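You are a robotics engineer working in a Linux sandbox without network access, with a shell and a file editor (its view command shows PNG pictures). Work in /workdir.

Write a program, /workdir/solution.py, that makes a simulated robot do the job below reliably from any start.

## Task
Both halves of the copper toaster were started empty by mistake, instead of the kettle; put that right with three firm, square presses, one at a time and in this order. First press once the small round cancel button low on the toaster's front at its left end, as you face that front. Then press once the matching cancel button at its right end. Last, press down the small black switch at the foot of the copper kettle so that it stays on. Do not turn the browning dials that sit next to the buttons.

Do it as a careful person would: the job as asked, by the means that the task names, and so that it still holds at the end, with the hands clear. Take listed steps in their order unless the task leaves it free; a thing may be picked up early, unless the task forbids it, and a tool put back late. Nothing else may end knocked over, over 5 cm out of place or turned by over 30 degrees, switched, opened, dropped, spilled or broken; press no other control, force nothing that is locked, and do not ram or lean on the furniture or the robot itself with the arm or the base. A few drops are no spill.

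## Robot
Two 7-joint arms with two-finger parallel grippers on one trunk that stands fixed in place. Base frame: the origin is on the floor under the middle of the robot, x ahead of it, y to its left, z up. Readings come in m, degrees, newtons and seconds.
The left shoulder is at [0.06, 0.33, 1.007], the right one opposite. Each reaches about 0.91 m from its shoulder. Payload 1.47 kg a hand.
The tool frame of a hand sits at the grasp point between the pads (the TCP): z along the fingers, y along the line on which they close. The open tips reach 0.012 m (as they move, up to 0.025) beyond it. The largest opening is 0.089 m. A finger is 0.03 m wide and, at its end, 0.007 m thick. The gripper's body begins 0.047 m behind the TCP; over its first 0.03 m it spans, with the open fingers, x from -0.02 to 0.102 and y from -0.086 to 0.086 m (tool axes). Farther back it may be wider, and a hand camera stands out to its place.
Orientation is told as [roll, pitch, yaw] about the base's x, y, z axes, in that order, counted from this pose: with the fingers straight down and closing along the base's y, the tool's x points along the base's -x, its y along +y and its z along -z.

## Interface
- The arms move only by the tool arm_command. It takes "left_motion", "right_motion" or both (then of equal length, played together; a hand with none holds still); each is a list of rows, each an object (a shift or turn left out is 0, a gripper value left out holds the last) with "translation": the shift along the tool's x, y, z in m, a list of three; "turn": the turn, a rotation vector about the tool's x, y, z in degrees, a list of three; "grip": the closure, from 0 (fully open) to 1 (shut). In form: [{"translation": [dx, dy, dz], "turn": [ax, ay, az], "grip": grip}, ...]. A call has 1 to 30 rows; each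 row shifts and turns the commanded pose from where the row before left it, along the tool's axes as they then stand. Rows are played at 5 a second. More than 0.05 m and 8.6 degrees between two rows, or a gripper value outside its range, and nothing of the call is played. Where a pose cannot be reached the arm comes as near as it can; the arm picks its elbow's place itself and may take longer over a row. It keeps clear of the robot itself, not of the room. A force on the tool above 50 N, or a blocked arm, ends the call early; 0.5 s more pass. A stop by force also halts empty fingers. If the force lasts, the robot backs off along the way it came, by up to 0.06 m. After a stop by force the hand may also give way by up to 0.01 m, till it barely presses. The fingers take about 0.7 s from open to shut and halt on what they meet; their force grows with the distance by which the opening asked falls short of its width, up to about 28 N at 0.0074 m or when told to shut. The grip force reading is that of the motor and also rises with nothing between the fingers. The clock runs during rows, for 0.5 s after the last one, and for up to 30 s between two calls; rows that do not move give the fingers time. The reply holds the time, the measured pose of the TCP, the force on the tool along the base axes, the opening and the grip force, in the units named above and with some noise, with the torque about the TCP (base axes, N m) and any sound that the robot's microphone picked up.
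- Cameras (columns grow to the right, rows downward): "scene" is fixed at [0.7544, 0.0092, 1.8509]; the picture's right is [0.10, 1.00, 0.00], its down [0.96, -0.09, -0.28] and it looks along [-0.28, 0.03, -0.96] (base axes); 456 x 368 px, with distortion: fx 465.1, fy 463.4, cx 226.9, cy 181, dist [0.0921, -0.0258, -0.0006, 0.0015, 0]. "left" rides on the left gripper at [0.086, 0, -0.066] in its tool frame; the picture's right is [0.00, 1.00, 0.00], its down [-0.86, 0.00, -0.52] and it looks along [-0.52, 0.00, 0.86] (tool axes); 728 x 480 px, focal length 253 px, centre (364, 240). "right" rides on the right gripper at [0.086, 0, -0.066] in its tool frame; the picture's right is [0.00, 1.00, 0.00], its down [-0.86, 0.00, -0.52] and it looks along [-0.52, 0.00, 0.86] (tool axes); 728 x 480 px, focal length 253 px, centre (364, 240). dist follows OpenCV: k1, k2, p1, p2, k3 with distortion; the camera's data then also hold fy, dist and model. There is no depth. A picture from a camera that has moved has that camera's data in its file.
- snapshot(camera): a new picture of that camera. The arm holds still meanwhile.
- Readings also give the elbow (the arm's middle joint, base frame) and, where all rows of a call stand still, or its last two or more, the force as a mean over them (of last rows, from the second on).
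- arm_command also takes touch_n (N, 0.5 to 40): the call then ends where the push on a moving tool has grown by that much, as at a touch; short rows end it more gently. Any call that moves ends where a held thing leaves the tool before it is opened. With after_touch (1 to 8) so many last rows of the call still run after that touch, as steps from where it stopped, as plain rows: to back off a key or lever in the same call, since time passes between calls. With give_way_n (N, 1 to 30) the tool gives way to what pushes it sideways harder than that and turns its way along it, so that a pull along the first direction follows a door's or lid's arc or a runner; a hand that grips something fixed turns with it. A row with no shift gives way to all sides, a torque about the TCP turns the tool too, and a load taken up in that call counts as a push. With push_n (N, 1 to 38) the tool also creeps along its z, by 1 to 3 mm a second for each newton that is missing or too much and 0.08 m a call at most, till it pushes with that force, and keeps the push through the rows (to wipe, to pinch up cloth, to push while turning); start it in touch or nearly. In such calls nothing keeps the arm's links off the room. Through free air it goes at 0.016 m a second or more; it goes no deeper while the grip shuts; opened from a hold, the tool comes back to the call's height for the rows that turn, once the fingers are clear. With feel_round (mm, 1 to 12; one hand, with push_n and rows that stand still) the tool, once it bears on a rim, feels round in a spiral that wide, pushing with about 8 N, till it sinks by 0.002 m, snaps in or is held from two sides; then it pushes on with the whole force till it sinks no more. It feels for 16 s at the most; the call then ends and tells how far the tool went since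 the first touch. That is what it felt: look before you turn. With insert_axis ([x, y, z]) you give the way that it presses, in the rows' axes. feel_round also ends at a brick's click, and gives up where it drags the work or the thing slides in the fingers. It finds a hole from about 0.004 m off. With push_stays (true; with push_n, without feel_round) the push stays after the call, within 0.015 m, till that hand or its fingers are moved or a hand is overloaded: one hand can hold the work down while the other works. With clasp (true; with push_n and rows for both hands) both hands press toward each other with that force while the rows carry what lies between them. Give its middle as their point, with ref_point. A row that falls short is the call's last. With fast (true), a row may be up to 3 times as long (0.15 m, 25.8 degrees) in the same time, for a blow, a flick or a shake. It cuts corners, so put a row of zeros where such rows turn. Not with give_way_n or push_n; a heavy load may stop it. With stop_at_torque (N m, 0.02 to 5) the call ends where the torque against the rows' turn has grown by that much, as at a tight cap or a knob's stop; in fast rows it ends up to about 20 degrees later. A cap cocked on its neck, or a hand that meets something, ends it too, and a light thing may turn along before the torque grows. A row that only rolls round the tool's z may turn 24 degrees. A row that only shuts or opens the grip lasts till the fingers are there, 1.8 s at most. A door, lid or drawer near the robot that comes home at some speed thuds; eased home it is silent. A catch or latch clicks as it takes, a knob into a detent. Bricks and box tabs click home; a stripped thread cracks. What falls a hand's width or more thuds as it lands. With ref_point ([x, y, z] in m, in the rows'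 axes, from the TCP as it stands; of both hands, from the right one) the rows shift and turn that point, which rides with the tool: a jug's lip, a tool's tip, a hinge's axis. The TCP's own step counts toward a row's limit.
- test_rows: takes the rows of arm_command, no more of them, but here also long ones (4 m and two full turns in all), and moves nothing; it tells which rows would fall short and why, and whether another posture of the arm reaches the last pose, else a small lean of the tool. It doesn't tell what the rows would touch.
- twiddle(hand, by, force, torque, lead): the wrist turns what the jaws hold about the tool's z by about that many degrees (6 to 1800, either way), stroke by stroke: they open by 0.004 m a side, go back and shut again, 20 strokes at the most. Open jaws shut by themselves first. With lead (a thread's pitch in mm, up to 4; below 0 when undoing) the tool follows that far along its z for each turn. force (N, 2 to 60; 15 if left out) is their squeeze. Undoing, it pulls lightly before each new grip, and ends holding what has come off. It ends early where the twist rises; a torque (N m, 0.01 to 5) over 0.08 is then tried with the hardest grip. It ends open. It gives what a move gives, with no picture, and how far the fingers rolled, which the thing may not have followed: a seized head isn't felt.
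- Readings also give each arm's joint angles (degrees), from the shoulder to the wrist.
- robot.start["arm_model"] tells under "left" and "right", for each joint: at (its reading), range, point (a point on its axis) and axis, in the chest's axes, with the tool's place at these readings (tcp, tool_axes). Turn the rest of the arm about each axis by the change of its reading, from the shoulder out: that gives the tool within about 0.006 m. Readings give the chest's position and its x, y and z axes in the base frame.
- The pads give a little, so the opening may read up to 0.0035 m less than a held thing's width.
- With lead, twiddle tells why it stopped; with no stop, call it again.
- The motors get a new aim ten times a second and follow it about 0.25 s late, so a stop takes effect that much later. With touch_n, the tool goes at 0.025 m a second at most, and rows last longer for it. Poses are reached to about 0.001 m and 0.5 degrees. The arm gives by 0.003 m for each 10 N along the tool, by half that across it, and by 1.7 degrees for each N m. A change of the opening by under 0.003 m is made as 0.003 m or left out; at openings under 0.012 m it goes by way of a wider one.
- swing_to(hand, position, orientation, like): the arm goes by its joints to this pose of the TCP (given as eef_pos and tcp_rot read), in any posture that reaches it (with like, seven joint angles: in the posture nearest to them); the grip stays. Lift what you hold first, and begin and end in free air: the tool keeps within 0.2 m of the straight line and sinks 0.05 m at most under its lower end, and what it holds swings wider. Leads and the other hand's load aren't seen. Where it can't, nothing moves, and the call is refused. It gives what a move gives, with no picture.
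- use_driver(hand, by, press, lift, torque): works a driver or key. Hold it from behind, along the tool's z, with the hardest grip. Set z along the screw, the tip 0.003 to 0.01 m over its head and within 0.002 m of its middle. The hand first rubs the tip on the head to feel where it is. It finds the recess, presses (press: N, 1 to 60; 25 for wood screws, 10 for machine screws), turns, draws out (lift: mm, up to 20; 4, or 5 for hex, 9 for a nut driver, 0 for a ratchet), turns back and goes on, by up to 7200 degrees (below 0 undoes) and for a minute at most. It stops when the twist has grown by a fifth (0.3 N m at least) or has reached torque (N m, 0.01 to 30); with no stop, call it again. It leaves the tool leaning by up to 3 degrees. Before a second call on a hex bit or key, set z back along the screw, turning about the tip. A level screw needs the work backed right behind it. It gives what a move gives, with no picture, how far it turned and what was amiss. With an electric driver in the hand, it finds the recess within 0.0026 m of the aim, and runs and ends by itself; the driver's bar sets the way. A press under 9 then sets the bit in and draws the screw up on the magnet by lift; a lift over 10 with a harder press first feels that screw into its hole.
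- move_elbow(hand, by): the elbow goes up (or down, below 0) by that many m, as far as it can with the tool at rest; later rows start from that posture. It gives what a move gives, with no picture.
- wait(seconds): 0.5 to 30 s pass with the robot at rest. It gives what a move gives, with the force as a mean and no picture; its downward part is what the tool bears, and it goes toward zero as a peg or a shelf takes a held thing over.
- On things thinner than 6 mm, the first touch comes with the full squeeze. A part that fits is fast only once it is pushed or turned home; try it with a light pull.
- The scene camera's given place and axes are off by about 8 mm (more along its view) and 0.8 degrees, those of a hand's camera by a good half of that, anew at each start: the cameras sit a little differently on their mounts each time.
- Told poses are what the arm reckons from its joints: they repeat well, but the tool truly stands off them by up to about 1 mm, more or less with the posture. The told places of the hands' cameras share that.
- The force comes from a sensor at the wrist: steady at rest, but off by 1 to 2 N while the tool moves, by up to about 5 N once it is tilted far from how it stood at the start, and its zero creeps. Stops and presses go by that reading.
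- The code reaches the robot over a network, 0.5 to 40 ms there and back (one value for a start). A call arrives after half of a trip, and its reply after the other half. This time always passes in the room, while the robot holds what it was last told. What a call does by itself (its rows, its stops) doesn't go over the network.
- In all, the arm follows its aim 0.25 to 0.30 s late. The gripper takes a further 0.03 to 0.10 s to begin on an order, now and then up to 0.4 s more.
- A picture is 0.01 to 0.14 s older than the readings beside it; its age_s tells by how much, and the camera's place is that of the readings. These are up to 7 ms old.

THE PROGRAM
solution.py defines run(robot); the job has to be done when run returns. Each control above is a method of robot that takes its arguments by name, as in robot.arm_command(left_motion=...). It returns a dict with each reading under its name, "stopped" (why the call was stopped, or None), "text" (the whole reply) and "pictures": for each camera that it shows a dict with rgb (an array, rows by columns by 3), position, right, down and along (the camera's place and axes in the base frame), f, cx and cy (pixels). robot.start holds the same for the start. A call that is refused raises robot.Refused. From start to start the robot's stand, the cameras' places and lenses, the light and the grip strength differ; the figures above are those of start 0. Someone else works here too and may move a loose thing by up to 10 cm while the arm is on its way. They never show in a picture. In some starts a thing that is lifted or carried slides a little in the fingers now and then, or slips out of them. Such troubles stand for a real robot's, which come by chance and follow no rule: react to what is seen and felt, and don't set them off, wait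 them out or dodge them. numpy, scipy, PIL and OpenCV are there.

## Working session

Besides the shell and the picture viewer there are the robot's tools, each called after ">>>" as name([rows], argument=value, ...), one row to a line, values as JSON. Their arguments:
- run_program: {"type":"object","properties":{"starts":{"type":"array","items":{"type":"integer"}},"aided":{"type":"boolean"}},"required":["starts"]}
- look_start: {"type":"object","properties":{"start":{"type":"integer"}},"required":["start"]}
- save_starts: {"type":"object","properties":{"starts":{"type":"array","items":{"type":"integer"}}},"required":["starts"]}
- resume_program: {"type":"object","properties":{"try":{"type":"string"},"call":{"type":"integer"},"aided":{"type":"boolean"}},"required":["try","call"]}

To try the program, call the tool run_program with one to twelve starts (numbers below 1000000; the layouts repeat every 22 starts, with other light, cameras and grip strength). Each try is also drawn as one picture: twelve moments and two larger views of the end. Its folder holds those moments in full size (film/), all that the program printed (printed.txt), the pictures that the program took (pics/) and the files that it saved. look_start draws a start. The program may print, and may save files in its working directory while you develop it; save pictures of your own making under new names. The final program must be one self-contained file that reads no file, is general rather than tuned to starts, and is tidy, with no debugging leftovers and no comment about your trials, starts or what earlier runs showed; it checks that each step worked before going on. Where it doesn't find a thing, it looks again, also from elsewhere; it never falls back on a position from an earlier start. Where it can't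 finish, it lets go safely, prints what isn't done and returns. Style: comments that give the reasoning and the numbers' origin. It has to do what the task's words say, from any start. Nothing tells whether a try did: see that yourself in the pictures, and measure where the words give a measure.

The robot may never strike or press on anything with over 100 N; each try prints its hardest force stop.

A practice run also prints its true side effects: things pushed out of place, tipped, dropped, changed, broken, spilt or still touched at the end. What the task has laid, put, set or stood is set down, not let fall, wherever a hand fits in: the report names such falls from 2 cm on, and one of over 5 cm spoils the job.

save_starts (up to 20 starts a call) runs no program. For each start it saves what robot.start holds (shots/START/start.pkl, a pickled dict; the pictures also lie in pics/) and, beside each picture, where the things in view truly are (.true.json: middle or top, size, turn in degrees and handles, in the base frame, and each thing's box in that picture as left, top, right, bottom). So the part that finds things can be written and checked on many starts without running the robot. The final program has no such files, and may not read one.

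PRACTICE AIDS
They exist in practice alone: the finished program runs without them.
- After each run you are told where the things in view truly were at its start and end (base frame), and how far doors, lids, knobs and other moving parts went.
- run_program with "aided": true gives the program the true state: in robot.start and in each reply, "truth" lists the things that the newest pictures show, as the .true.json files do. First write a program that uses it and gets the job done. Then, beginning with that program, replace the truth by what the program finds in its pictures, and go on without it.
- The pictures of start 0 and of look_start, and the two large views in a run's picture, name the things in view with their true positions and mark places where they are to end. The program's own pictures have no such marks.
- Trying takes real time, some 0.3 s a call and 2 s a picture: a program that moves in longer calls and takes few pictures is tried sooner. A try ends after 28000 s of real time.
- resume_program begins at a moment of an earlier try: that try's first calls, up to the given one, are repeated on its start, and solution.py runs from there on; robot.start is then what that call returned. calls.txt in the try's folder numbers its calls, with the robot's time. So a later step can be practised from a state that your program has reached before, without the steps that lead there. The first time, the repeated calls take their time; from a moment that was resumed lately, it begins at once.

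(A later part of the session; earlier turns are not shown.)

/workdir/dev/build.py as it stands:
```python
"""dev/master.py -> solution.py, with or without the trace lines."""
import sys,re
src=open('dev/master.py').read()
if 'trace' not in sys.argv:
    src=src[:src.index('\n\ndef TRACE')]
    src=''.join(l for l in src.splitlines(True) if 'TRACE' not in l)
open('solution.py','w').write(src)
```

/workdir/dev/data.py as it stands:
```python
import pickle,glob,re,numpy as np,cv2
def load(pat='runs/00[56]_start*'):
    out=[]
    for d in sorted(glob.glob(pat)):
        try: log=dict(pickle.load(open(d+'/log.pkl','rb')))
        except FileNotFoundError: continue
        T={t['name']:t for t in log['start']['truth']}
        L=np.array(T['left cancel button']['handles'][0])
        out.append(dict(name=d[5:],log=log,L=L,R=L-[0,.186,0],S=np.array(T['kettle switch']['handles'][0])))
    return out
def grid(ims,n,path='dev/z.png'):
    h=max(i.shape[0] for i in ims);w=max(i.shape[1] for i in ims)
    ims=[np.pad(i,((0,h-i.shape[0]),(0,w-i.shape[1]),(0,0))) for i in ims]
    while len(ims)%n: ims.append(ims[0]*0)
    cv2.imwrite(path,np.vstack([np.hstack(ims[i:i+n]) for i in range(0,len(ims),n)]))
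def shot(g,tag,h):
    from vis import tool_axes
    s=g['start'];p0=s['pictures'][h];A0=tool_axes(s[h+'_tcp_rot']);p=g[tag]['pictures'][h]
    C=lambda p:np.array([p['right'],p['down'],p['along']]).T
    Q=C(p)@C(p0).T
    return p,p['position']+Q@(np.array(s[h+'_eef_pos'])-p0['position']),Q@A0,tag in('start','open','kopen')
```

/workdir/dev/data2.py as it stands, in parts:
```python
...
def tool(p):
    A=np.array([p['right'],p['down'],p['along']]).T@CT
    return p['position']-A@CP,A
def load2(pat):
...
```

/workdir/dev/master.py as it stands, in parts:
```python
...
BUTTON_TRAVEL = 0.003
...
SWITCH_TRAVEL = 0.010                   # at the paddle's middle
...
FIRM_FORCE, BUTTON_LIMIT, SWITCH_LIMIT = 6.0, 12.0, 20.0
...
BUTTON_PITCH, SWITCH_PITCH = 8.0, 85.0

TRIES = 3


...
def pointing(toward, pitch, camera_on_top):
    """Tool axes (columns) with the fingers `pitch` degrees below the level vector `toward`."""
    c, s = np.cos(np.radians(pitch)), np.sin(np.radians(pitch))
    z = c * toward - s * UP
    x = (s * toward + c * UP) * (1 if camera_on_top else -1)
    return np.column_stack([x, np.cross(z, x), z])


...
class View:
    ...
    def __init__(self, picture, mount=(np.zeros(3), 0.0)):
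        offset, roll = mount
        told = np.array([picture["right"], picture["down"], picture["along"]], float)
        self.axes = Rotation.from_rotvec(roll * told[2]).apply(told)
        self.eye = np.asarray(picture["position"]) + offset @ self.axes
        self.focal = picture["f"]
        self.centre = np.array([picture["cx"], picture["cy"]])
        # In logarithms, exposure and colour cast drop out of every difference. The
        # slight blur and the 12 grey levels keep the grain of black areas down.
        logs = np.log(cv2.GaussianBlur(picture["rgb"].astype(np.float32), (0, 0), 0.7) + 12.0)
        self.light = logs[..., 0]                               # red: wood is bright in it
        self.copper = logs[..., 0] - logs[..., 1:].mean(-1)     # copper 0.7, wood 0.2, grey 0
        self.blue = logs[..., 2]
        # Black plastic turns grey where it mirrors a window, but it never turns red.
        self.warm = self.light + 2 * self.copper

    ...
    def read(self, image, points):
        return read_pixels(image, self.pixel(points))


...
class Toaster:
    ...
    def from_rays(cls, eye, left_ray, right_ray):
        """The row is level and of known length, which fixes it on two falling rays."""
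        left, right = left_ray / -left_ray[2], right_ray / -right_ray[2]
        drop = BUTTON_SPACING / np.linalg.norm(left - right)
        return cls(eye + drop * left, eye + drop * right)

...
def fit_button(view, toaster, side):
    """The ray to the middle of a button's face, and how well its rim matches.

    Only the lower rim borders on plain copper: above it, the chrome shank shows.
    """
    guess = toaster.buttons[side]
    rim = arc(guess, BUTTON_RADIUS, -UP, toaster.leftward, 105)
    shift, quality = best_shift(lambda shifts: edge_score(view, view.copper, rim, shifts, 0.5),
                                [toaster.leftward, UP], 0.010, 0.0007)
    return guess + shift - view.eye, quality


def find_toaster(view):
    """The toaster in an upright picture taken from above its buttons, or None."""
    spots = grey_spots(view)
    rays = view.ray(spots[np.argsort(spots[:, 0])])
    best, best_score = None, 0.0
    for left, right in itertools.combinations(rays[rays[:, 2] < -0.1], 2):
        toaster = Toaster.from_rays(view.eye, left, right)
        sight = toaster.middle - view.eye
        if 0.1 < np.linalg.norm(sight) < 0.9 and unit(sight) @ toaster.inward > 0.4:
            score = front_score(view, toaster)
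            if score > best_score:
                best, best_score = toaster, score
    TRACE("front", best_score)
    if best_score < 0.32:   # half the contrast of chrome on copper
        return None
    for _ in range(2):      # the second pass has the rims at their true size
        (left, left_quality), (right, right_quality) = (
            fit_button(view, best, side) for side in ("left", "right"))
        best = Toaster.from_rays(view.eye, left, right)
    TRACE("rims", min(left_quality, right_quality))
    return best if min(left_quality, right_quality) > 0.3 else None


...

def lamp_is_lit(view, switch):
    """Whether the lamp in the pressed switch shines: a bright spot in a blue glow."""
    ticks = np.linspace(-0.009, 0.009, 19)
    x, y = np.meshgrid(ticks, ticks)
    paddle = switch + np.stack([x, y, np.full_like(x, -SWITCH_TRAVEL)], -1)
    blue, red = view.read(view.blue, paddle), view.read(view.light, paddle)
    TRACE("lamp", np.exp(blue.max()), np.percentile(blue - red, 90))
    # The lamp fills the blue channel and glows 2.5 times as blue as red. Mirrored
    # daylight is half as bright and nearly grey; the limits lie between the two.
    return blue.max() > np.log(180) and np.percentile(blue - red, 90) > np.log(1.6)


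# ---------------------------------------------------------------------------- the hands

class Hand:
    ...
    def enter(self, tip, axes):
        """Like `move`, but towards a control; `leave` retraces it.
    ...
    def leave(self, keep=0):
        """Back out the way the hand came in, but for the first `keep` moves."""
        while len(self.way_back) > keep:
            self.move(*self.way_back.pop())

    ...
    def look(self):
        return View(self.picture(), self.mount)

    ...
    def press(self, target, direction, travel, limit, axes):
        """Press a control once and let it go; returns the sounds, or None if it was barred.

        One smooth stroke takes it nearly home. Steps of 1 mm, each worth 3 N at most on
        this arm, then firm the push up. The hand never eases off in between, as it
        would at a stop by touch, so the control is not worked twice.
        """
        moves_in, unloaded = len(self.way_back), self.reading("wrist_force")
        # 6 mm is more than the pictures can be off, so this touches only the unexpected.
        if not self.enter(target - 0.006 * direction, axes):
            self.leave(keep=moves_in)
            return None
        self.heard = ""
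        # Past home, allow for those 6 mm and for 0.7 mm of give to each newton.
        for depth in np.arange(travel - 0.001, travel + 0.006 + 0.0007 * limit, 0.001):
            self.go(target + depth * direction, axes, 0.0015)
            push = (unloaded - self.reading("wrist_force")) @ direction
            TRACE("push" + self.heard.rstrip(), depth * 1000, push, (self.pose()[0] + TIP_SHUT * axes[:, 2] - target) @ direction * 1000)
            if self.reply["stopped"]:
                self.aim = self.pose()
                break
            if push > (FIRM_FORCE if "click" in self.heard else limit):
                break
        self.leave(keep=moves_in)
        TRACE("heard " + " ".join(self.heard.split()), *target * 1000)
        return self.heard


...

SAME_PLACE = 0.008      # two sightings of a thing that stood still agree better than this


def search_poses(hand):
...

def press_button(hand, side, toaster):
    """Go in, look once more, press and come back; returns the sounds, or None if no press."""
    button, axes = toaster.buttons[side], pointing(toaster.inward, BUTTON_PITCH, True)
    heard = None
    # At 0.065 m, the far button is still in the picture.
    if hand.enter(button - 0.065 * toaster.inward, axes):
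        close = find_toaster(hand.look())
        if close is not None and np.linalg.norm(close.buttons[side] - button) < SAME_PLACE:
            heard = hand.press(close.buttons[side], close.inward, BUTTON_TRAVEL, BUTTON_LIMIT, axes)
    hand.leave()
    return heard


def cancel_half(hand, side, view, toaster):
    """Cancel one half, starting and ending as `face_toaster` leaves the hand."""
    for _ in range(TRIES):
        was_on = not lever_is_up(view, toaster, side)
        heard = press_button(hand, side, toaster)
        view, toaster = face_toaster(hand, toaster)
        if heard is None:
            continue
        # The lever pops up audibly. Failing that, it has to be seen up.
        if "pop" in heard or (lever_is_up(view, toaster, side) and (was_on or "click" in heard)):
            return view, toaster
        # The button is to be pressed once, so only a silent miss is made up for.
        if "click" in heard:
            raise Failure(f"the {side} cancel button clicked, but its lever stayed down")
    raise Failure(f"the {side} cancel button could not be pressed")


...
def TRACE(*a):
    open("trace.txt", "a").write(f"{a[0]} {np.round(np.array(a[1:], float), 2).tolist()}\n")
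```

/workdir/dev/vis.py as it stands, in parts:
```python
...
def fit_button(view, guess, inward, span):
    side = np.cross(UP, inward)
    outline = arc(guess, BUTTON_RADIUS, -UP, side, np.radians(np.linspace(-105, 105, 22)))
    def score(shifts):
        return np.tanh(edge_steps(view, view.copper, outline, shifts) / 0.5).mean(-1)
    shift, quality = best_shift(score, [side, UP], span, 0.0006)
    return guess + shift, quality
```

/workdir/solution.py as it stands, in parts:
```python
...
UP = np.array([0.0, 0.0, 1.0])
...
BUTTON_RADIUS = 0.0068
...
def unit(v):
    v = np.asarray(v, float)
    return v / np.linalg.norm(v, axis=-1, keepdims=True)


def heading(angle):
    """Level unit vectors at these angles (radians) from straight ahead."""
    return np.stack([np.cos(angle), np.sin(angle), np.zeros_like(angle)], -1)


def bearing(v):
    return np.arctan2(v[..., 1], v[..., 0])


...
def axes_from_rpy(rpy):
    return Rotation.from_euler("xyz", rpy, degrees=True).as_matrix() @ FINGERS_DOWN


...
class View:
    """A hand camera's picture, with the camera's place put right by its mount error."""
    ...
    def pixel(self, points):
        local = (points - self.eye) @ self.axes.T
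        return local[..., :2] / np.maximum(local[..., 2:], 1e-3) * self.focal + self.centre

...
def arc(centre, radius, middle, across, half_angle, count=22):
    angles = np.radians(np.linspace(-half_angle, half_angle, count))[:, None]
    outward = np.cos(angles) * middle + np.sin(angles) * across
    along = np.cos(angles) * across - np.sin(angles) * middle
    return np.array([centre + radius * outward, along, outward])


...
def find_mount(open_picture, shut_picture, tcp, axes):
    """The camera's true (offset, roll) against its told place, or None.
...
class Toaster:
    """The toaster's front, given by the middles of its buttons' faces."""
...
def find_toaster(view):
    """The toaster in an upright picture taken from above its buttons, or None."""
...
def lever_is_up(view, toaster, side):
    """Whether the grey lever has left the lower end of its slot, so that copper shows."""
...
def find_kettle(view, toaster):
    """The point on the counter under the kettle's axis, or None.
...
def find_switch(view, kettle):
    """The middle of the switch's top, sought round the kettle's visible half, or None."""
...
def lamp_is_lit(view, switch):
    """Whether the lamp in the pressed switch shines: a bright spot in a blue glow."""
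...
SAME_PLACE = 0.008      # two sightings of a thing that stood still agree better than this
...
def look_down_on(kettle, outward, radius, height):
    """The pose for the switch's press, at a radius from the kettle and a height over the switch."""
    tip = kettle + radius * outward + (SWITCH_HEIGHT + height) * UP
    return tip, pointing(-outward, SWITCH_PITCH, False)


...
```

```bash
cd /workdir; cat > dev/tr.py <<'E'
import glob,sys,re,json,collections,numpy as np
np.set_printoptions(precision=2,suppress=True,linewidth=170)
A=collections.defaultdict(list)
for d in sorted(glob.glob(sys.argv[1])):
    last=None;out=[];first=None
    for l in open(d+'/trace.txt'):
        k,v=l.rsplit('[',1);v=json.loads('['+v.replace('nan','NaN'));w=k.split()
        if w[0]=='push':
            last=v
            if first is None and 'click' in k: first=v
        elif w[0]=='heard': out.append(f"{' '.join(w[1:])} F{last[1]:.1f} d{last[0]:.0f} at {last[2]:.1f} {np.round(v,0)[1:]}");first=None
        elif w[0]=='short': out.append('SHORT '+l.strip())
        else: A[w[0]].append(v)
    print(d[9:],' | '.join(out))
for k,v in A.items():
    v=np.array(v)
    if k=='lever': print(k,len(v),'down max',v[v<.5].max(),'up min',v[v>.5].min())
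    else: print(k,len(v),v.min(0),v.max(0))
E
python3 dev/tr.py 'runs/008*'
```

```text
start102 pop, click F7.0 d5 at 1.8 [ 58. 966.] | pop, click F8.9 d2 at -1.8 [-128.  964.] | click F7.2 d14 at 10.8 [152. 954.]
start103 pop, click F6.9 d5 at 1.4 [ 58. 965.] | pop, click F7.5 d6 at 2.5 [-127.  965.] | click F7.4 d17 at 11.4 [152. 953.]
start104 pop, click F8.3 d6 at 2.7 [ 57. 965.] | pop, click F8.1 d5 at 1.4 [-129.  964.] | click F6.5 d15 at 10.8 [152. 953.]
start105 pop, click F6.7 d5 at 2.5 [ 59. 965.] | pop, click F7.0 d4 at 0.7 [-127.  964.] | SHORT short None [0.65, 1.18, -1.85, 0.53] | click F6.2 d12 at 8.2 [151. 952.]
start106 pop click F9.1 d9 at 5.0 [ 59. 967.] | pop, click F11.2 d2 at -2.1 [-127.  962.] | click F6.5 d13 at 9.3 [153. 952.]
start107 pop, click F8.5 d6 at 2.5 [ 58. 965.] | pop, click F6.9 d3 at 0.3 [-128.  964.] | click F6.7 d15 at 9.8 [152. 953.]
start108 pop, click F6.3 d3 at 0.7 [ 57. 965.] | pop, click F8.6 d4 at 1.1 [-129.  966.] | click F6.5 d15 at 11.2 [150. 954.]
start109 pop, click F7.7 d5 at 1.2 [ 61. 964.] | pop, click F8.1 d4 at 0.7 [-125.  964.] | click F7.0 d14 at 9.2 [151. 952.]
start110 pop click F8.0 d7 at 2.9 [ 58. 964.] | pop, click F9.0 d2 at -1.5 [-129.  961.] | click F6.5 d12 at 7.5 [154. 950.]
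start111 pop click F7.3 d6 at 3.4 [107. 966.] | pop, click F7.5 d4 at 0.6 [-79. 964.] | click F7.0 d15 at 10.4 [201. 953.]
start112 pop, click F7.5 d5 at 2.6 [ 59. 966.] | pop, click F9.9 d3 at -0.6 [-127.  964.] | click F6.6 d13 at 9.6 [152. 952.]
start113 pop, click F6.8 d5 at 2.0 [ 59. 966.] | pop, click F9.5 d4 at -0.2 [-127.  965.] | click F6.5 d14 at 9.6 [153. 953.]
mount 24 [0.5] [0.65]
front 72 [0.51] [0.77]
rims 72 [0.69] [0.82]Traceback (most recent call last):
  File "/workdir/dev/tr.py", line 17, in <module>
    if k=='lever': print(k,len(v),'down max',v[v<.5].max(),'up min',v[v>.5].min())
                                                                    ~~~~~~~~~~~^^
    return umr_minimum(a, axis, None, out, keepdims, initial, where)
ValueError: zero-size array to reduction operation minimum which has no identity
```

```bash
cd /workdir; sed -i "s/    if k=='lever': .*/    if k=='lever': print(k,len(v),'down max',v[v<.5].max(),'up min',v[v>.5].min(initial=9))/" dev/tr.py; python3 dev/tr.py 'runs/008*' | tail -7; grep -n -B4 -A3 short runs/008_start105/trace.txt; python3 - <<'E'
import glob,json,numpy as np
np.set_printoptions(precision=1,suppress=True,linewidth=170)
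LAY=np.array([[758,58,965],[708,108,965],[708,58,965.]])
for d in sorted(glob.glob('runs/00[78]*')):
    H=[];F=[];last=None
    for l in open(d+'/trace.txt'):
        v=json.loads('['+l.rsplit('[',1)[1])
        if l.startswith('push'): last=v
        if l.startswith('heard'): H.append(np.array(v));F.append(last)
    L=LAY[np.linalg.norm(LAY-H[0],axis=1).argmin()]
    print(d[9:],H[0]-L,'tip-true',round(H[0][0]-L[0]+F[0][2],1),H[1]-L+[0,186,0],'tip-true',round(H[1][0]-L[0]+F[1][2],1),H[2]-L-[-87,92,-12],round(H[2][2]-953-F[2][2],1))
E
```

```text
mount 24 [0.5] [0.65]
front 72 [0.51] [0.77]
rims 72 [0.69] [0.82]
lever 24 down max 0.15 up min 9.0
kettle 36 [0.62 0.64 0.49] [0.86 0.97 0.9 ]
switch 36 [0.77] [0.92]
lamp 12 [211.17   0.93] [267.     1.23]
24-front [0.58]
25-rims [0.76]
26-kettle [0.82, 0.95, 0.85]
27-switch [0.83]
28:short None [0.65, 1.18, -1.85, 0.53]
29-kettle [0.71, 0.82, 0.62]
30-switch [0.81]
31-kettle [0.66, 0.77, 0.49]
start100 [ 1.  -2.  -0.4] tip-true 3.7 [ 3.4 -2.1 -2.3] tip-true 3.3 [ 2.6  2.8 -1.6] -9.5
start101 [ 1.3 -0.1  2. ] tip-true 3.6 [4.  0.2 0.1] tip-true 3.3 [-0.7  1.   1.5] -10.6
start102 [1.4 0.  1.5] tip-true 3.3 [ 4.8  0.4 -0.5] tip-true 3.1 [2.3 1.5 0.7] -10.1
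start103 [1.6 0.4 0. ] tip-true 3.1 [0.6 0.7 0.5] tip-true 3.2 [2.  2.  0.1] -11.3
start104 [ 0.8 -1.4 -0.3] tip-true 3.6 [ 1.7 -1.3 -1.1] tip-true 3.2 [ 1.6  1.8 -0.4] -11.1
start105 [ 0.7  1.1 -0.3] tip-true 3.2 [ 2.1  0.9 -1.4] tip-true 2.9 [ 4.5  0.9 -1. ] -9.1
start106 [-1.1  1.2  1.6] tip-true 3.9 [ 5.3  1.  -3. ] tip-true 3.2 [ 3.9  2.6 -0.6] -9.9
start107 [1.  0.4 0.5] tip-true 3.6 [ 3.3 -0.1 -0.8] tip-true 3.6 [3.1 1.6 0.1] -9.7
start108 [ 3.2 -1.1  0.4] tip-true 3.9 [ 2.7 -1.3  0.8] tip-true 3.8 [ 1.9 -0.1  0.6] -10.6
start109 [ 1.7  3.  -0.9] tip-true 3.0 [ 2.4  3.3 -1.1] tip-true 3.1 [ 4.7  1.5 -0.7] -9.9
start110 [-0.  -0.4 -1. ] tip-true 2.9 [ 4.1 -0.7 -3.8] tip-true 2.6 [ 2.8  4.3 -2.9] -10.4
start111 [ 0.2 -1.2  1. ] tip-true 3.7 [ 2.5 -0.9 -1.1] tip-true 3.2 [ 2.   1.1 -0.1] -10.5
start112 [0.9 0.7 0.7] tip-true 3.5 [ 3.7  0.6 -1.4] tip-true 3.1 [ 4.4  2.1 -0.5] -10.1
start113 [1.4 0.7 0.8] tip-true 3.4 [ 3.2  0.7 -0.5] tip-true 3.0 [ 2.9  3.2 -0.2] -9.8
```

```bash
cd /workdir; cat > dev/t7.py <<'E'
import sys;sys.path.insert(0,'dev');sys.path.insert(0,'.')
from data import grid
from data2 import *
from solution import *
import collections
np.set_printoptions(precision=1,suppress=True,linewidth=170)
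tr=[];S.TRACE=lambda *a:tr.append(a)
D=load2('runs/00[78]*');E=collections.defaultdict(list);ims=[]
for d in D:
    V=[View(p,d['M']['right']) for p in d['P']['right'][2:]];T=[find_toaster(v) for v in V]
    for side,m,c,k in(('left',1,2,'L'),('right',3,4,'R')):
        a=T[c].buttons[side];b=T[m].buttons[side];r=a-V[c].eye
        E[side+' close'].append(a-d[k]);E[side+' mid'].append(b-d[k]);E[side+' far'].append(T[0].buttons[side]-d[k])
        E[side+' ray/plane'].append(V[c].eye+r*((b-V[c].eye)@T[m].inward)/(r@T[m].inward)-d[k])
        E[side+' mean'].append((a+b)/2-d[k])
        E[side+' yaw close, mid'].append(np.degrees([bearing(T[c].inward),bearing(T[m].inward),0])/1e3)
    row=[]
    for s,k in(('left','L'),('right','R')):
        v=V[4];c=v.pixel(d[k]).astype(int);im=d['P']['right'][6]['rgb'][c[1]-25:c[1]+25,c[0]-30:c[0]+30,::-1];im=cv2.resize(im,None,fx=3,fy=3,interpolation=cv2.INTER_CUBIC)
        for P,col in((T[4].buttons[s],(0,255,0)),(d[k],(255,0,0))):
            for q in v.pixel(arc(P,BUTTON_RADIUS,-UP,np.array([0,1.,0]),180,24)[0]): cv2.circle(im,tuple(((q-c+[30.5,25.5])*3).astype(int).tolist()),1,col,-1)
        ims.append(im)
grid(ims,8)
for k in sorted(E): e=np.array(E[k])*1e3;print(f'{k:22s}',e.mean(0),e.std(0),e.min(0),e.max(0))
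E
python3 dev/t7.py
```

```text
left close             [1.1 0.8 0.5] [1. 1. 1.] [-0.9 -0.9 -1.5] [3.  3.  2.5]
left far               [ 2.2  1.2 -0.8] [1.1 1.7 1.7] [ 0.2 -0.7 -4.4] [4.1 5.3 2.3]
left mean              [1.2 0.6 0.1] [0.8 1.1 1. ] [-0.2 -1.5 -1.9] [3.4 3.1 2.1]
left mid               [ 1.4  0.5 -0.3] [0.8 1.3 1.1] [ 0.4 -2.1 -2.4] [3.8 3.2 1.8]
left ray/plane         [1.4 0.8 0.2] [0.9 1.  1. ] [ 0.4 -0.9 -2.1] [3.8 3.  2.1]
left yaw close, mid    [0.4 0.5 0. ] [0.3 0.3 0. ] [-0.1  0.1  0. ] [0.8 1.1 0. ]
right close            [ 3.5  0.9 -1.3] [1.1 1.1 1.2] [ 0.7 -0.9 -3.1] [4.9 3.3 0.7]
right far              [ 3.2  1.2 -0.8] [1.1 1.7 1.7] [ 1.7 -0.7 -4.4] [5.3 5.4 2.3]
right mean             [ 3.2  0.7 -0.9] [0.9 1.1 1.2] [ 1.1 -1.3 -2.7] [4.6 3.4 1.3]
right mid              [ 3.   0.6 -0.5] [0.9 1.2 1.2] [ 1.4 -1.7 -2.4] [4.3 3.4 2.1]
right ray/plane        [ 3.   0.8 -1. ] [0.9 1.1 1.1] [ 1.4 -1.  -2.9] [4.3 3.4 1.1]
right yaw close, mid   [0.5 0.5 0. ] [0.3 0.3 0. ] [-0.1 -0.1  0. ] [1. 1. 0.]
```

View /workdir/dev/z.png

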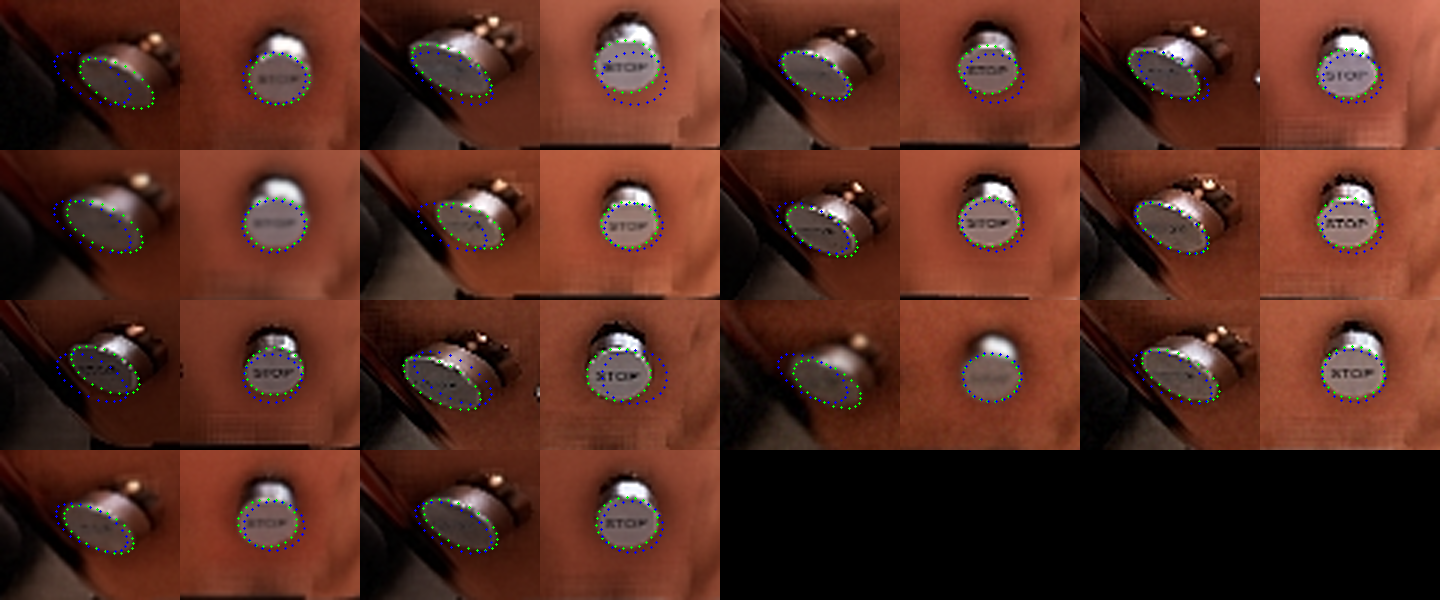

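```bash
cd /workdir; cat > dev/t8.py <<'E'
import sys;sys.path.insert(0,'dev');sys.path.insert(0,'.')
from data2 import *
from solution import *
np.set_printoptions(precision=1,suppress=True,linewidth=170)
S.TRACE=lambda *a:0
for d in load2('runs/008*'):
    P=d['P']['left'];m=d['M']['left'];T=find_toaster(View(d['P']['right'][-1],d['M']['right']))
    v=View(P[2],m);K=find_kettle(v,T);s=find_switch(v,K)
    tip,A=look_down_on(K,heading(bearing(s-K)),.16,.10);t,B=tool(P[3]);e1=(t+.025*B[:,2]-tip)*1e3
    v=View(P[3],m);K=find_kettle(v,T);s1=find_switch(v,K);aw=(s1-K)*[1,1,0]
    tip,A=look_down_on(K,unit(aw),np.linalg.norm(aw),.06);t,B=tool(P[4]);e2=(t+.025*B[:,2]-tip)*1e3
    v=View(P[4],m);s2=find_switch(v,find_kettle(v,T))
    t,B=tool(P[2])
    print(d['name'],(t+.025*B[:,2]-[.41,.21,1.2])*1e3,e1,e2,'sightings differ %.1f'%(np.linalg.norm(s1-s2)*1e3),'start',tool(P[1])[0]*1e3,tool(d['P']['right'][1])[0]*1e3)
E
python3 dev/t8.py; cat runs/008_start105/calls.txt | sed -n 34,48p
```

```text
008_start102 [ 1.2 -0.4  0.7] [-0.6  0.1 -0.6] [ 0.7 -1.  -0.6] sightings differ 0.5 start [ 362.2  148.8 1182.9] [ 310.7  -80.9 1241.2]
008_start103 [ 0.3 -1.3  0.1] [-0.6  0.3 -0.6] [ 0.1  0.6 -0.3] sightings differ 0.5 start [ 283.7  145.9 1276.4] [ 380.2  -92.  1210.2]
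008_start104 [-0.6 -1.   0.1] [ 0.5 -0.  -0.1] [-0.2  0.6 -0.6] sightings differ 0.8 start [ 276.3  160.  1268.2] [ 367.3 -135.5 1182.1]
008_start105 [ 0.  -0.6  0.1] [-1.4  1.   1.1] [ 0.4 -0.1  1.1] sightings differ 0.7 start [ 342.6  186.9 1224.3] [ 310.5  -82.3 1263.8]
008_start106 [-0.3 -0.5  0.1] [ 0.4 -1.2 -0.2] [ 0.3  0.2 -0. ] sightings differ 0.2 start [ 356.3  160.6 1214.5] [ 378.6 -101.4 1234.5]
008_start107 [-0.2 -1.2  0.1] [ 0.8  0.5 -0.3] [-1.  -0.3  0.2] sightings differ 0.2 start [ 284.8  146.3 1305.9] [ 306.3  -96.4 1275.8]
008_start108 [ 4.3 -1.3 -2.7] [-0.4  3.9 -3.1] [ 2.5  1.6 -3. ] sightings differ 1.4 start [ 283.9  152.4 1296.1] [ 302.  -110.7 1271.8]
008_start109 [ 0.2  0.  -0.2] [ 1.2 -0.1  0.6] [1.2 1.  0.2] sightings differ 0.8 start [ 282.4  151.  1290.5] [ 307.4  -89.4 1286.6]
008_start110 [-0.4 -1.2 -0.6] [ 0.7 -0.6 -0.3] [-0.7  0.6 -0.4] sightings differ 0.4 start [ 344.8  184.5 1206.3] [ 306.8  -91.2 1292. ]
008_start111 [-0.6 -1.5 -0.5] [ 1.  -1.9  0. ] [-0.3 -0.2  0.2] sightings differ 1.0 start [ 331.   207.1 1216.9] [ 381.1  -90.1 1182.6]
008_start112 [-0.1 -0.2 -0.2] [0.5 0.  0.3] [-0.2 -0.1  0.6] sightings differ 0.1 start [ 353.5  169.1 1233.6] [ 374.1 -116.8 1205.8]
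008_start113 [ 0.6  0.5 -0.6] [-1.2  1.1  0.1] [-0.  -0.6  0.9] sightings differ 0.1 start [ 337.4  199.4 1227.4] [ 299.1 -116.5 1267.8]
34 66.8 s arm_command
35 66.8 s snapshot
36 71.9 s arm_command
37 73.1 s arm_command
38 73.1 s snapshot
39 76.8 s arm_command
40 82.3 s arm_command
41 82.3 s snapshot
42 86.5 s arm_command
43 86.5 s snapshot
44 90.8 s arm_command
45 93.3 s arm_command
46 94.1 s arm_command
47 94.9 s arm_command
48 95.6 s arm_command
```

```bash
cd /workdir; nproc; cat > dev/stress.py <<'E'
import sys,os;os.environ['OMP_NUM_THREADS']='1';os.environ['OPENBLAS_NUM_THREADS']='1'
sys.path.insert(0,'dev');sys.path.insert(0,'.')
from data2 import *
from solution import *
from multiprocessing import Pool
cv2.setNumThreads(1)
np.set_printoptions(precision=2,suppress=True,linewidth=190)
tr=[];S.TRACE=lambda *a:tr.append(a)
D=load2(sys.argv[1])
V={'plain':{},'blur1.2':dict(b=1.2),'noise6':dict(n=6),'dark.6':dict(g=[.6]*3),'bright1.5':dict(g=[1.5]*3),'warm':dict(g=[1.12,1,.85]),'cold':dict(g=[.88,1,1.15]),'all':dict(b=.9,n=4,g=[.7,.75,.82])}
def spoil(p,rng,b=0,n=0,g=(1,1,1)):
    im=p['rgb'].astype(np.float32)*np.array(g,np.float32)
    if b: im=cv2.GaussianBlur(im,(0,0),b)
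    return dict(p,rgb=np.clip(im+rng.normal(0,n,im.shape),0,255).astype(np.uint8))
def job(a):
    name,i=a;d=D[i];rng=np.random.default_rng(i);P={h:[spoil(p,rng,**V[name]) for p in d['P'][h]] for h in d['P']}
    bad=[];sc={};M={}
    def note():
        for t in tr: sc.setdefault(t[0],[]).append(t[1:])
        tr.clear()
    tr.clear()
    for h in P:
        M[h]=find_mount(P[h][0],P[h][1],*tool(P[h][1]))
        if M[h] is None: bad.append('mount '+h);M[h]=d['M'][h]
    note();eb=[0];es=[0];T0=Toaster(d['L'],d['R']);Ts=[]
    for k,p in enumerate(P['right'][2:8]):
        v=View(p,M['right']);T=find_toaster(v);note();Ts.append(T)
        if T is None: bad.append(f'toaster{k}');continue
        if k in(2,4):
            s='left' if k==2 else 'right';eb.append(np.abs(T.buttons[s]-T0.buttons[s]).max()*1e3)
            if Ts[-2] is not None and np.linalg.norm(T.buttons[s]-Ts[-2].buttons[s])>SAME_PLACE: bad.append('moved')
        if k in(1,3,5):
            up=[bool(lever_is_up(v,T,s)) for s in('left','right')];tr.clear()
            if up!=[k>1,k>3]: bad.append(f'lever{k}')
    T=Ts[-1] or T0;ss=[]
    for k,p in enumerate(P['left'][2:5]):
        v=View(p,M['left']);K=find_kettle(v,T);s=None if K is None else find_switch(v,K);note();ss.append(s)
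        if s is None: bad.append(f"{'kettle' if K is None else 'switch'}{k}");continue
        if k==2:
            es.append(np.abs(s-d['S']).max()*1e3)
            if ss[1] is not None and np.linalg.norm(s-ss[1])>SAME_PLACE: bad.append('smoved')
            if lamp_is_lit(v,s): bad.append('lampoff')
            tr.clear()
            if not lamp_is_lit(View(P['left'][5],M['left']),s): bad.append('lampon')
            note()
    return name,d['name'],bad,max(eb),max(es),{k:np.min(v,0) for k,v in sc.items()}
if __name__=='__main__':
    with Pool(os.cpu_count()) as pool: R=pool.map(job,[(n,i) for n in V for i in range(len(D))],1)
    for n in V:
        r=[x for x in R if x[0]==n]
        print(n,'button err %.1f switch err %.1f'%(max(x[3] for x in r),max(x[4] for x in r)),{k:np.min([x[5][k] for x in r if k in x[5]],0).round(2).tolist() for k in r[0][5]})
        print('    ',[(x[1][9:],x[2]) for x in r if x[2]])
E
time python3 dev/stress.py 'runs/00[78]*'
```

```text
2
Still running in the background as job /tmp/bash_jobs.1000/05b0f23f9b71 (pid 2408).
```

```bash
cd /workdir; python3 - <<'E'
import sys,glob,pickle,numpy as np
sys.path.insert(0,'.')
from solution import *
np.set_printoptions(precision=1,suppress=True,linewidth=170)
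R=[]
for f in sorted(glob.glob('shots/*/start.pkl')):
    st=pickle.load(open(f,'rb'))
    for h in('left','right'):
        p=st['pictures'][h];A=axes_from_rpy(st[h+'_tcp_rot'])
        R.append(np.r_[(np.array(p['position'])-st[h+'_eef_pos'])@A*1e3,np.array(p['along'])@A*100,p['f'],p['cx'],p['cy'],len(p)])
R=np.array(R);print(R.min(0),R.max(0),sep='\n')
E
head -c 400 runs/008_start108/pics/000_left.json; echo; head -c 400 runs/008_start107/pics/000_left.json; ls runs/008_start108/pics/*left.png; for f in runs/008_start108/pics/*left.json; do cat $f; echo; done
```

```text
[ 85.6  -0.8 -66.4 -51.9  -0.2  85.5 253.  364.  240.    9. ]
[ 87.3   1.  -65.4 -51.5   0.2  85.7 253.  364.  240.    9. ]
{"position": [0.1976, 0.153, 1.3624], "right": [-0.0004, 1.0, 0.0018], "down": [0.8566, -0.0006, 0.5159], "along": [0.5159, 0.0018, -0.8566], "f": 253.0, "cx": 364.0, "cy": 240.0, "age_s": 0.019}
{"position": [0.1983, 0.1472, 1.3719], "right": [0.0009, 1.0, -0.0023], "down": [0.8551, 0.0004, 0.5186], "along": [0.5186, -0.0024, -0.8551], "f": 253.0, "cx": 364.0, "cy": 240.0, "age_s": 0.028}runs/008_start108/pics/000_left.png
runs/008_start108/pics/002_left.png
runs/008_start108/pics/004_left.png
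runs/008_start108/pics/046_left.png
runs/008_start108/pics/050_left.png
runs/008_start108/pics/052_left.png
runs/008_start108/pics/064_left.png
{"position": [0.1976, 0.153, 1.3624], "right": [-0.0004, 1.0, 0.0018], "down": [0.8566, -0.0006, 0.5159], "along": [0.5159, 0.0018, -0.8566], "f": 253.0, "cx": 364.0, "cy": 240.0, "age_s": 0.019}
{"position": [0.1976, 0.153, 1.3624], "right": [-0.0003, 1.0, 0.0017], "down": [0.8566, -0.0007, 0.5159], "along": [0.5159, 0.0017, -0.8566], "f": 253.0, "cx": 364.0, "cy": 240.0, "age_s": 0.027}
{"position": [0.1976, 0.153, 1.3624], "right": [-0.0004, 1.0, 0.0017], "down": [0.8566, -0.0006, 0.5159], "along": [0.5159, 0.0017, -0.8566], "f": 253.0, "cx": 364.0, "cy": 240.0, "age_s": 0.019}
{"position": [0.2974, 0.2093, 1.2433], "right": [0.0006, 1.0, 0.0047], "down": [0.5563, -0.0042, 0.831], "along": [0.831, 0.002, -0.5563], "f": 253.0, "cx": 364.0, "cy": 240.0, "age_s": 0.032}
{"position": [0.5344, 0.0599, 1.1335], "right": [-0.7504, 0.661, -0.0022], "down": [0.5336, 0.6077, 0.5881], "along": [0.3901, 0.4401, -0.8087], "f": 253.0, "cx": 364.0, "cy": 240.0, "age_s": 0.04}
{"position": [0.5649, 0.079, 1.0929], "right": [-0.7665, 0.6423, 0.0025], "down": [0.5176, 0.6153, 0.5946], "along": [0.3803, 0.457, -0.8041], "f": 253.0, "cx": 364.0, "cy": 240.0, "age_s": 0.027}
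{"position": [0.5648, 0.0785, 1.0933], "right": [-0.7672, 0.6414, 0.0034], "down": [0.5172, 0.6154, 0.5948], "along": [0.3794, 0.4581, -0.8039], "f": 253.0, "cx": 364.0, "cy": 240.0, "age_s": 0.016}
```

```bash
cat /tmp/bash_jobs.1000/05b0f23f9b71/stdout /tmp/bash_jobs.1000/05b0f23f9b71/stderr
```

```text
2
plain button err 4.9 switch err 4.9 {'mount': [0.5], 'front': [0.4699999988079071], 'rims': [0.6200000047683716], 'kettle': [0.6200000047683716, 0.5799999833106995, 0.4699999988079071], 'switch': [0.6299999952316284], 'lamp': [211.3699951171875, 0.9399999976158142]}
     []
blur1.2 button err 5.3 switch err 4.7 {'mount': [0.45], 'front': [0.46000000834465027], 'rims': [0.5199999809265137], 'kettle': [0.5899999737739563, 0.6299999952316284, 0.41999998688697815], 'switch': [0.5], 'lamp': [205.99000549316406, 0.8600000143051147]}
     [('101', ['switch0'])]
noise6 button err 27.4 switch err 4.8 {'mount': [0.48], 'front': [0.47999998927116394], 'rims': [0.3799999952316284], 'kettle': [0.5899999737739563, 0.5400000214576721, 0.47999998927116394], 'switch': [0.6499999761581421], 'lamp': [213.8300018310547, 0.9399999976158142]}
     [('113', ['moved'])]
dark.6 button err 5.4 switch err 4.8 {'mount': [0.47], 'front': [0.4399999976158142], 'rims': [0.550000011920929], 'kettle': [0.5600000023841858, 0.5699999928474426, 0.4399999976158142], 'switch': [0.6000000238418579], 'lamp': [131.67999267578125, 0.8100000023841858]}
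     [('100', ['lampon']), ('101', ['lampon']), ('102', ['lampon']), ('103', ['lampon']), ('104', ['lampon']), ('105', ['lampon']), ('106', ['lampon']), ('107', ['lampon']), ('108', ['lampon']), ('109', ['lampon']), ('110', ['lampon']), ('111', ['lampon']), ('112', ['lampon']), ('113', ['lampon'])]
bright1.5 button err 4.9 switch err 4.7 {'mount': [0.51], 'front': [0.44999998807907104], 'rims': [0.30000001192092896], 'kettle': [0.6499999761581421, 0.5699999928474426, 0.49000000953674316], 'switch': [0.6499999761581421], 'lamp': [267.0, 1.0199999809265137]}
     [('106', ['toaster4'])]
warm button err 5.7 switch err 4.9 {'mount': [0.54], 'front': [0.4699999988079071], 'rims': [0.3199999928474426], 'kettle': [0.6299999952316284, 0.5899999737739563, 0.5099999904632568], 'switch': [0.6399999856948853], 'lamp': [181.02000427246094, 0.7300000190734863]}
     [('100', ['moved'])]
cold button err 5.1 switch err 4.8 {'mount': [0.47], 'front': [0.20000000298023224], 'rims': [0.6600000262260437], 'kettle': [0.6100000143051147, 0.5600000023841858, 0.4300000071525574], 'switch': [0.6200000047683716], 'lamp': [240.1999969482422, 1.149999976158142]}
     [('101', ['toaster2'])]
all button err 5.4 switch err 4.7 {'mount': [0.43], 'front': [0.20000000298023224], 'rims': [0.550000011920929], 'kettle': [0.550000011920929, 0.5799999833106995, 0.41999998688697815], 'switch': [0.550000011920929], 'lamp': [172.36000061035156, 0.9399999976158142]}
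     [('101', ['toaster2', 'switch0']), ('106', ['lampon'])]

real	31m57.060s
user	58m22.722s
sys	3m8.045s
```

```bash
cd /workdir; python3 - <<'E'
p='dev/master.py';s=open(p).read()
def rep(a,b):
    global s
    assert s.count(a)==1,(s.count(a),a)
    s=s.replace(a,b)
def between(a,b,new):
    global s
    i=s.index(a);j=s.index(b,i)
    s=s[:i]+new+s[j:]
rep('''    """The ray to the middle of a button's face, and how well its rim matches.
''','''    """The middle of a button's face within the toaster's front, and how well its rim matches.
''')
rep('''    return guess + shift - view.eye, quality''','''    return guess + shift, quality''')
rep('''        best = Toaster.from_rays(view.eye, left, right)
    TRACE("rims"''','''        best = Toaster.from_rays(view.eye, left - view.eye, right - view.eye)
    TRACE("rims"''')
between('def press_button(','def cancel_half(','''def press_button(hand, side, toaster):
    """Go in, look once more, press and come back; returns the sounds, or None if no press."""
    seen, axes = toaster.buttons[side], pointing(toaster.inward, BUTTON_PITCH, True)
    heard = None
    # From 0.065 m the button shows well above the fingertips, and nearly face on.
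    if hand.enter(seen - 0.065 * toaster.inward, axes):
        button, quality = fit_button(hand.look(), toaster, side)
        TRACE("close", quality, *(button - seen) * 1000)
        # Had the toaster been moved, a dial or lever here would match half the rim at most.
        if quality > 0.55 and np.linalg.norm(button - seen) < SAME_PLACE:
            heard = hand.press(button, toaster.inward, BUTTON_TRAVEL, BUTTON_LIMIT, axes)
    hand.leave()
    return heard


''')
between('    TRACE("lamp"','# ---------------------------------------------------------------------------- the hands','''    TRACE("lamp", np.exp(blue.max() - np.percentile(blue, 25)), np.exp(np.percentile(blue - red, 90)))
    # The lamp far outshines the paddle, and its glow is 2.5 times as blue as red.
    # Mirrored daylight is even and nearly grey; the limits lie between the two.
    return (blue.max() - np.percentile(blue, 25) > np.log(2.0)
            and np.percentile(blue - red, 90) > np.log(1.6))


''')
rep('''        # 6 mm is more than the pictures can be off, so this touches only the unexpected.
        if not self.enter(target - 0.006 * direction, axes):''','''        if not self.enter(target - 2 * SIGHT_ERROR * direction, axes):''')
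rep('''        # Past home, allow for those 6 mm and for 0.7 mm of give to each newton.
        for depth in np.arange(travel - 0.001, travel + 0.006 + 0.0007 * limit, 0.001):''','''        # Past home, allow also for the arm's give: 0.7 mm for each newton at its softest.
        for depth in np.arange(travel - 0.001, travel + SIGHT_ERROR + 0.0007 * limit, 0.001):''')
rep('''SAME_PLACE = 0.008      # two sightings of a thing that stood still agree better than this

''','')
rep('''TRIES = 3
''','''SIGHT_ERROR = 0.006     # of a control's place: 1 mm from the arm, and 5 pixels from close by
SAME_PLACE = 0.008      # two sightings of a thing that stood still agree better than this
TRIES = 3
''')
open(p,'w').write(s)
E
python3 dev/build.py trace
cat > dev/t9.py <<'E'
import sys;sys.path.insert(0,'dev');sys.path.insert(0,'.');sys.argv=['','runs/00[78]*']
from stress import *
for name in V:
    Q=[];off=[];on=[]
    for i,d in enumerate(D):
        rng=np.random.default_rng(i);sp=lambda h,k:View(spoil(d['P'][h][k],rng,**V[name]),d['M'][h])
        for s,m,c,k in(('left',3,4,'L'),('right',5,6,'R')):
            T=find_toaster(sp('right',m));b,q=fit_button(sp('right',c),T,s)
            Q.append(np.r_[q,np.linalg.norm(b-T.buttons[s])*1e3,(b-d[k])*1e3])
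        for k,L in((4,off),(5,on)):
            for e in([0,0,0],[.004,.004,-.002]):
                tr.clear();lamp_is_lit(sp('left',k),d['S']+e);L.append(tr[0][1:])
    print(name,'min',np.min(Q,0),'max',np.max(Q,0),'off',np.max(off,0),'on',np.min(on,0),flush=True)
# what a moved toaster would give
F=[]
for d in D[:6]:
    for s,c in(('left',4),('right',6)):
        v=View(d['P']['right'][c],d['M']['right'])
        for dx in np.arange(-.04,.05,.01):
            for dy in np.arange(-.1,.11,.01):
                if np.hypot(dx,dy)<.025: continue
                T=Toaster(d['L']+[dx,dy,0],d['R']+[dx,dy,0]);b,q=fit_button(v,T,s)
                if np.linalg.norm(b-T.buttons[s])<SAME_PLACE: F.append([q,dx,dy,s=='left'])
F=np.array(F);print(len(F),F[np.argsort(-F[:,0])[:12]])
E
timeout 560 python3 dev/t9.py
```

```text
plain min [ 0.72  0.15  0.43 -1.04 -2.77] max [0.89 1.53 4.32 3.22 2.08] off [5.73 1.08] on [4.5  2.35]
blur1.2 min [ 0.63  0.15  0.62 -1.02 -3.15] max [0.81 1.69 4.24 3.23 1.9 ] off [5.57 1.07] on [4.35 2.21]
noise6 min [ 0.73  0.33  0.53 -1.02 -3.41] max [0.89 1.63 4.42 3.28 1.78] off [6.02 1.17] on [4.51 2.36]
dark.6 min [ 0.68  0.15  0.42 -1.04 -2.77] max [0.83 1.53 4.19 3.26 2.07] off [4.4  1.06] on [4.11 2.09]
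bright1.5 min [ 0.75  0.2   0.43 -1.1  -3.03] max [0.93 1.53 4.32 3.31 1.94] off [7.11 1.09] on [3.23 2.55]
```

```bash
cd /workdir; python3 - <<'E'
p='dev/master.py';s=open(p).read()
i=s.index('def lamp_is_lit');j=s.index('# ---------------------------------------------------------------------------- the hands')
s=s[:i]+'''def lamp_is_lit(view, switch):
    """Whether the lamp in the pressed switch shines, told by the blue glow round it."""
    ticks = np.linspace(-0.009, 0.009, 19)
    x, y = np.meshgrid(ticks, ticks)
    paddle = switch + np.stack([x, y, np.full_like(x, -SWITCH_TRAVEL)], -1)
    TRACE("lamp", np.exp(np.percentile(view.read(view.blue, paddle), 90)))
    # The glow is 2.5 times as blue as red and the unlit paddle is grey; 1.6 lies midway.
    return np.percentile(view.read(view.blue, paddle), 90) > np.log(1.6)


'''+s[j:]
a='        self.blue = logs[..., 2]\n';assert a in s
s=s.replace(a,'        self.blue = logs[..., 2] - logs[..., 0]\n')
open(p,'w').write(s)
E
python3 dev/build.py trace
cat > dev/t9.py <<'E'
import sys;sys.path.insert(0,'dev');sys.path.insert(0,'.');sys.argv=['','runs/00[78]*']
from stress import *
for name in V:
    off=[];on=[]
    for i,d in enumerate(D):
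        rng=np.random.default_rng(i);sp=lambda h,k:View(spoil(d['P'][h][k],rng,**V[name]),d['M'][h])
        for k,L in((4,off),(5,on)):
            v=sp('left',k)
            for e in([0,0,0],[.004,.004,-.002]):
                tr.clear();lamp_is_lit(v,d['S']+e);L.append(tr[0][1:])
    print(name,'off',np.max(off,0),'on',np.min(on,0),flush=True)
F=[]
for d in D[:6]:
    for s,c in(('left',4),('right',6)):
        v=View(d['P']['right'][c],d['M']['right'])
        for dx in np.arange(-.04,.05,.01):
            for dy in np.arange(-.1,.11,.01):
                if np.hypot(dx,dy)<.025: continue
                T=Toaster(d['L']+[dx,dy,0],d['R']+[dx,dy,0]);b,q=fit_button(v,T,s)
                if np.linalg.norm(b-T.buttons[s])<SAME_PLACE: F.append([q,dx,dy,s=='left'])
F=np.array(F);print(len(F),(F[:,0]>.55).sum(),F[np.argsort(-F[:,0])[:12]])
E
timeout 560 python3 dev/t9.py
```

```text
plain off [1.08] on [2.35]
blur1.2 off [1.07] on [2.21]
noise6 off [1.22] on [2.35]
dark.6 off [1.06] on [2.09]
bright1.5 off [1.09] on [2.55]
warm off [0.96] on [1.91]
cold off [1.29] on [2.9]
all off [1.23] on [2.38]
512 41 [[ 0.62  0.   -0.05  1.  ]
 [ 0.61  0.    0.04  0.  ]
 [ 0.61  0.   -0.05  1.  ]
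 [ 0.6   0.   -0.06  1.  ]
 [ 0.6   0.   -0.05  1.  ]
 [ 0.6   0.   -0.05  1.  ]
 [ 0.6  -0.01 -0.05  1.  ]
 [ 0.6  -0.01  0.04  0.  ]
 [ 0.6  -0.01  0.03  0.  ]
 [ 0.59 -0.01  0.04  0.  ]
 [ 0.59 -0.01 -0.04  1.  ]
 [ 0.59 -0.01  0.03  0.  ]]
```

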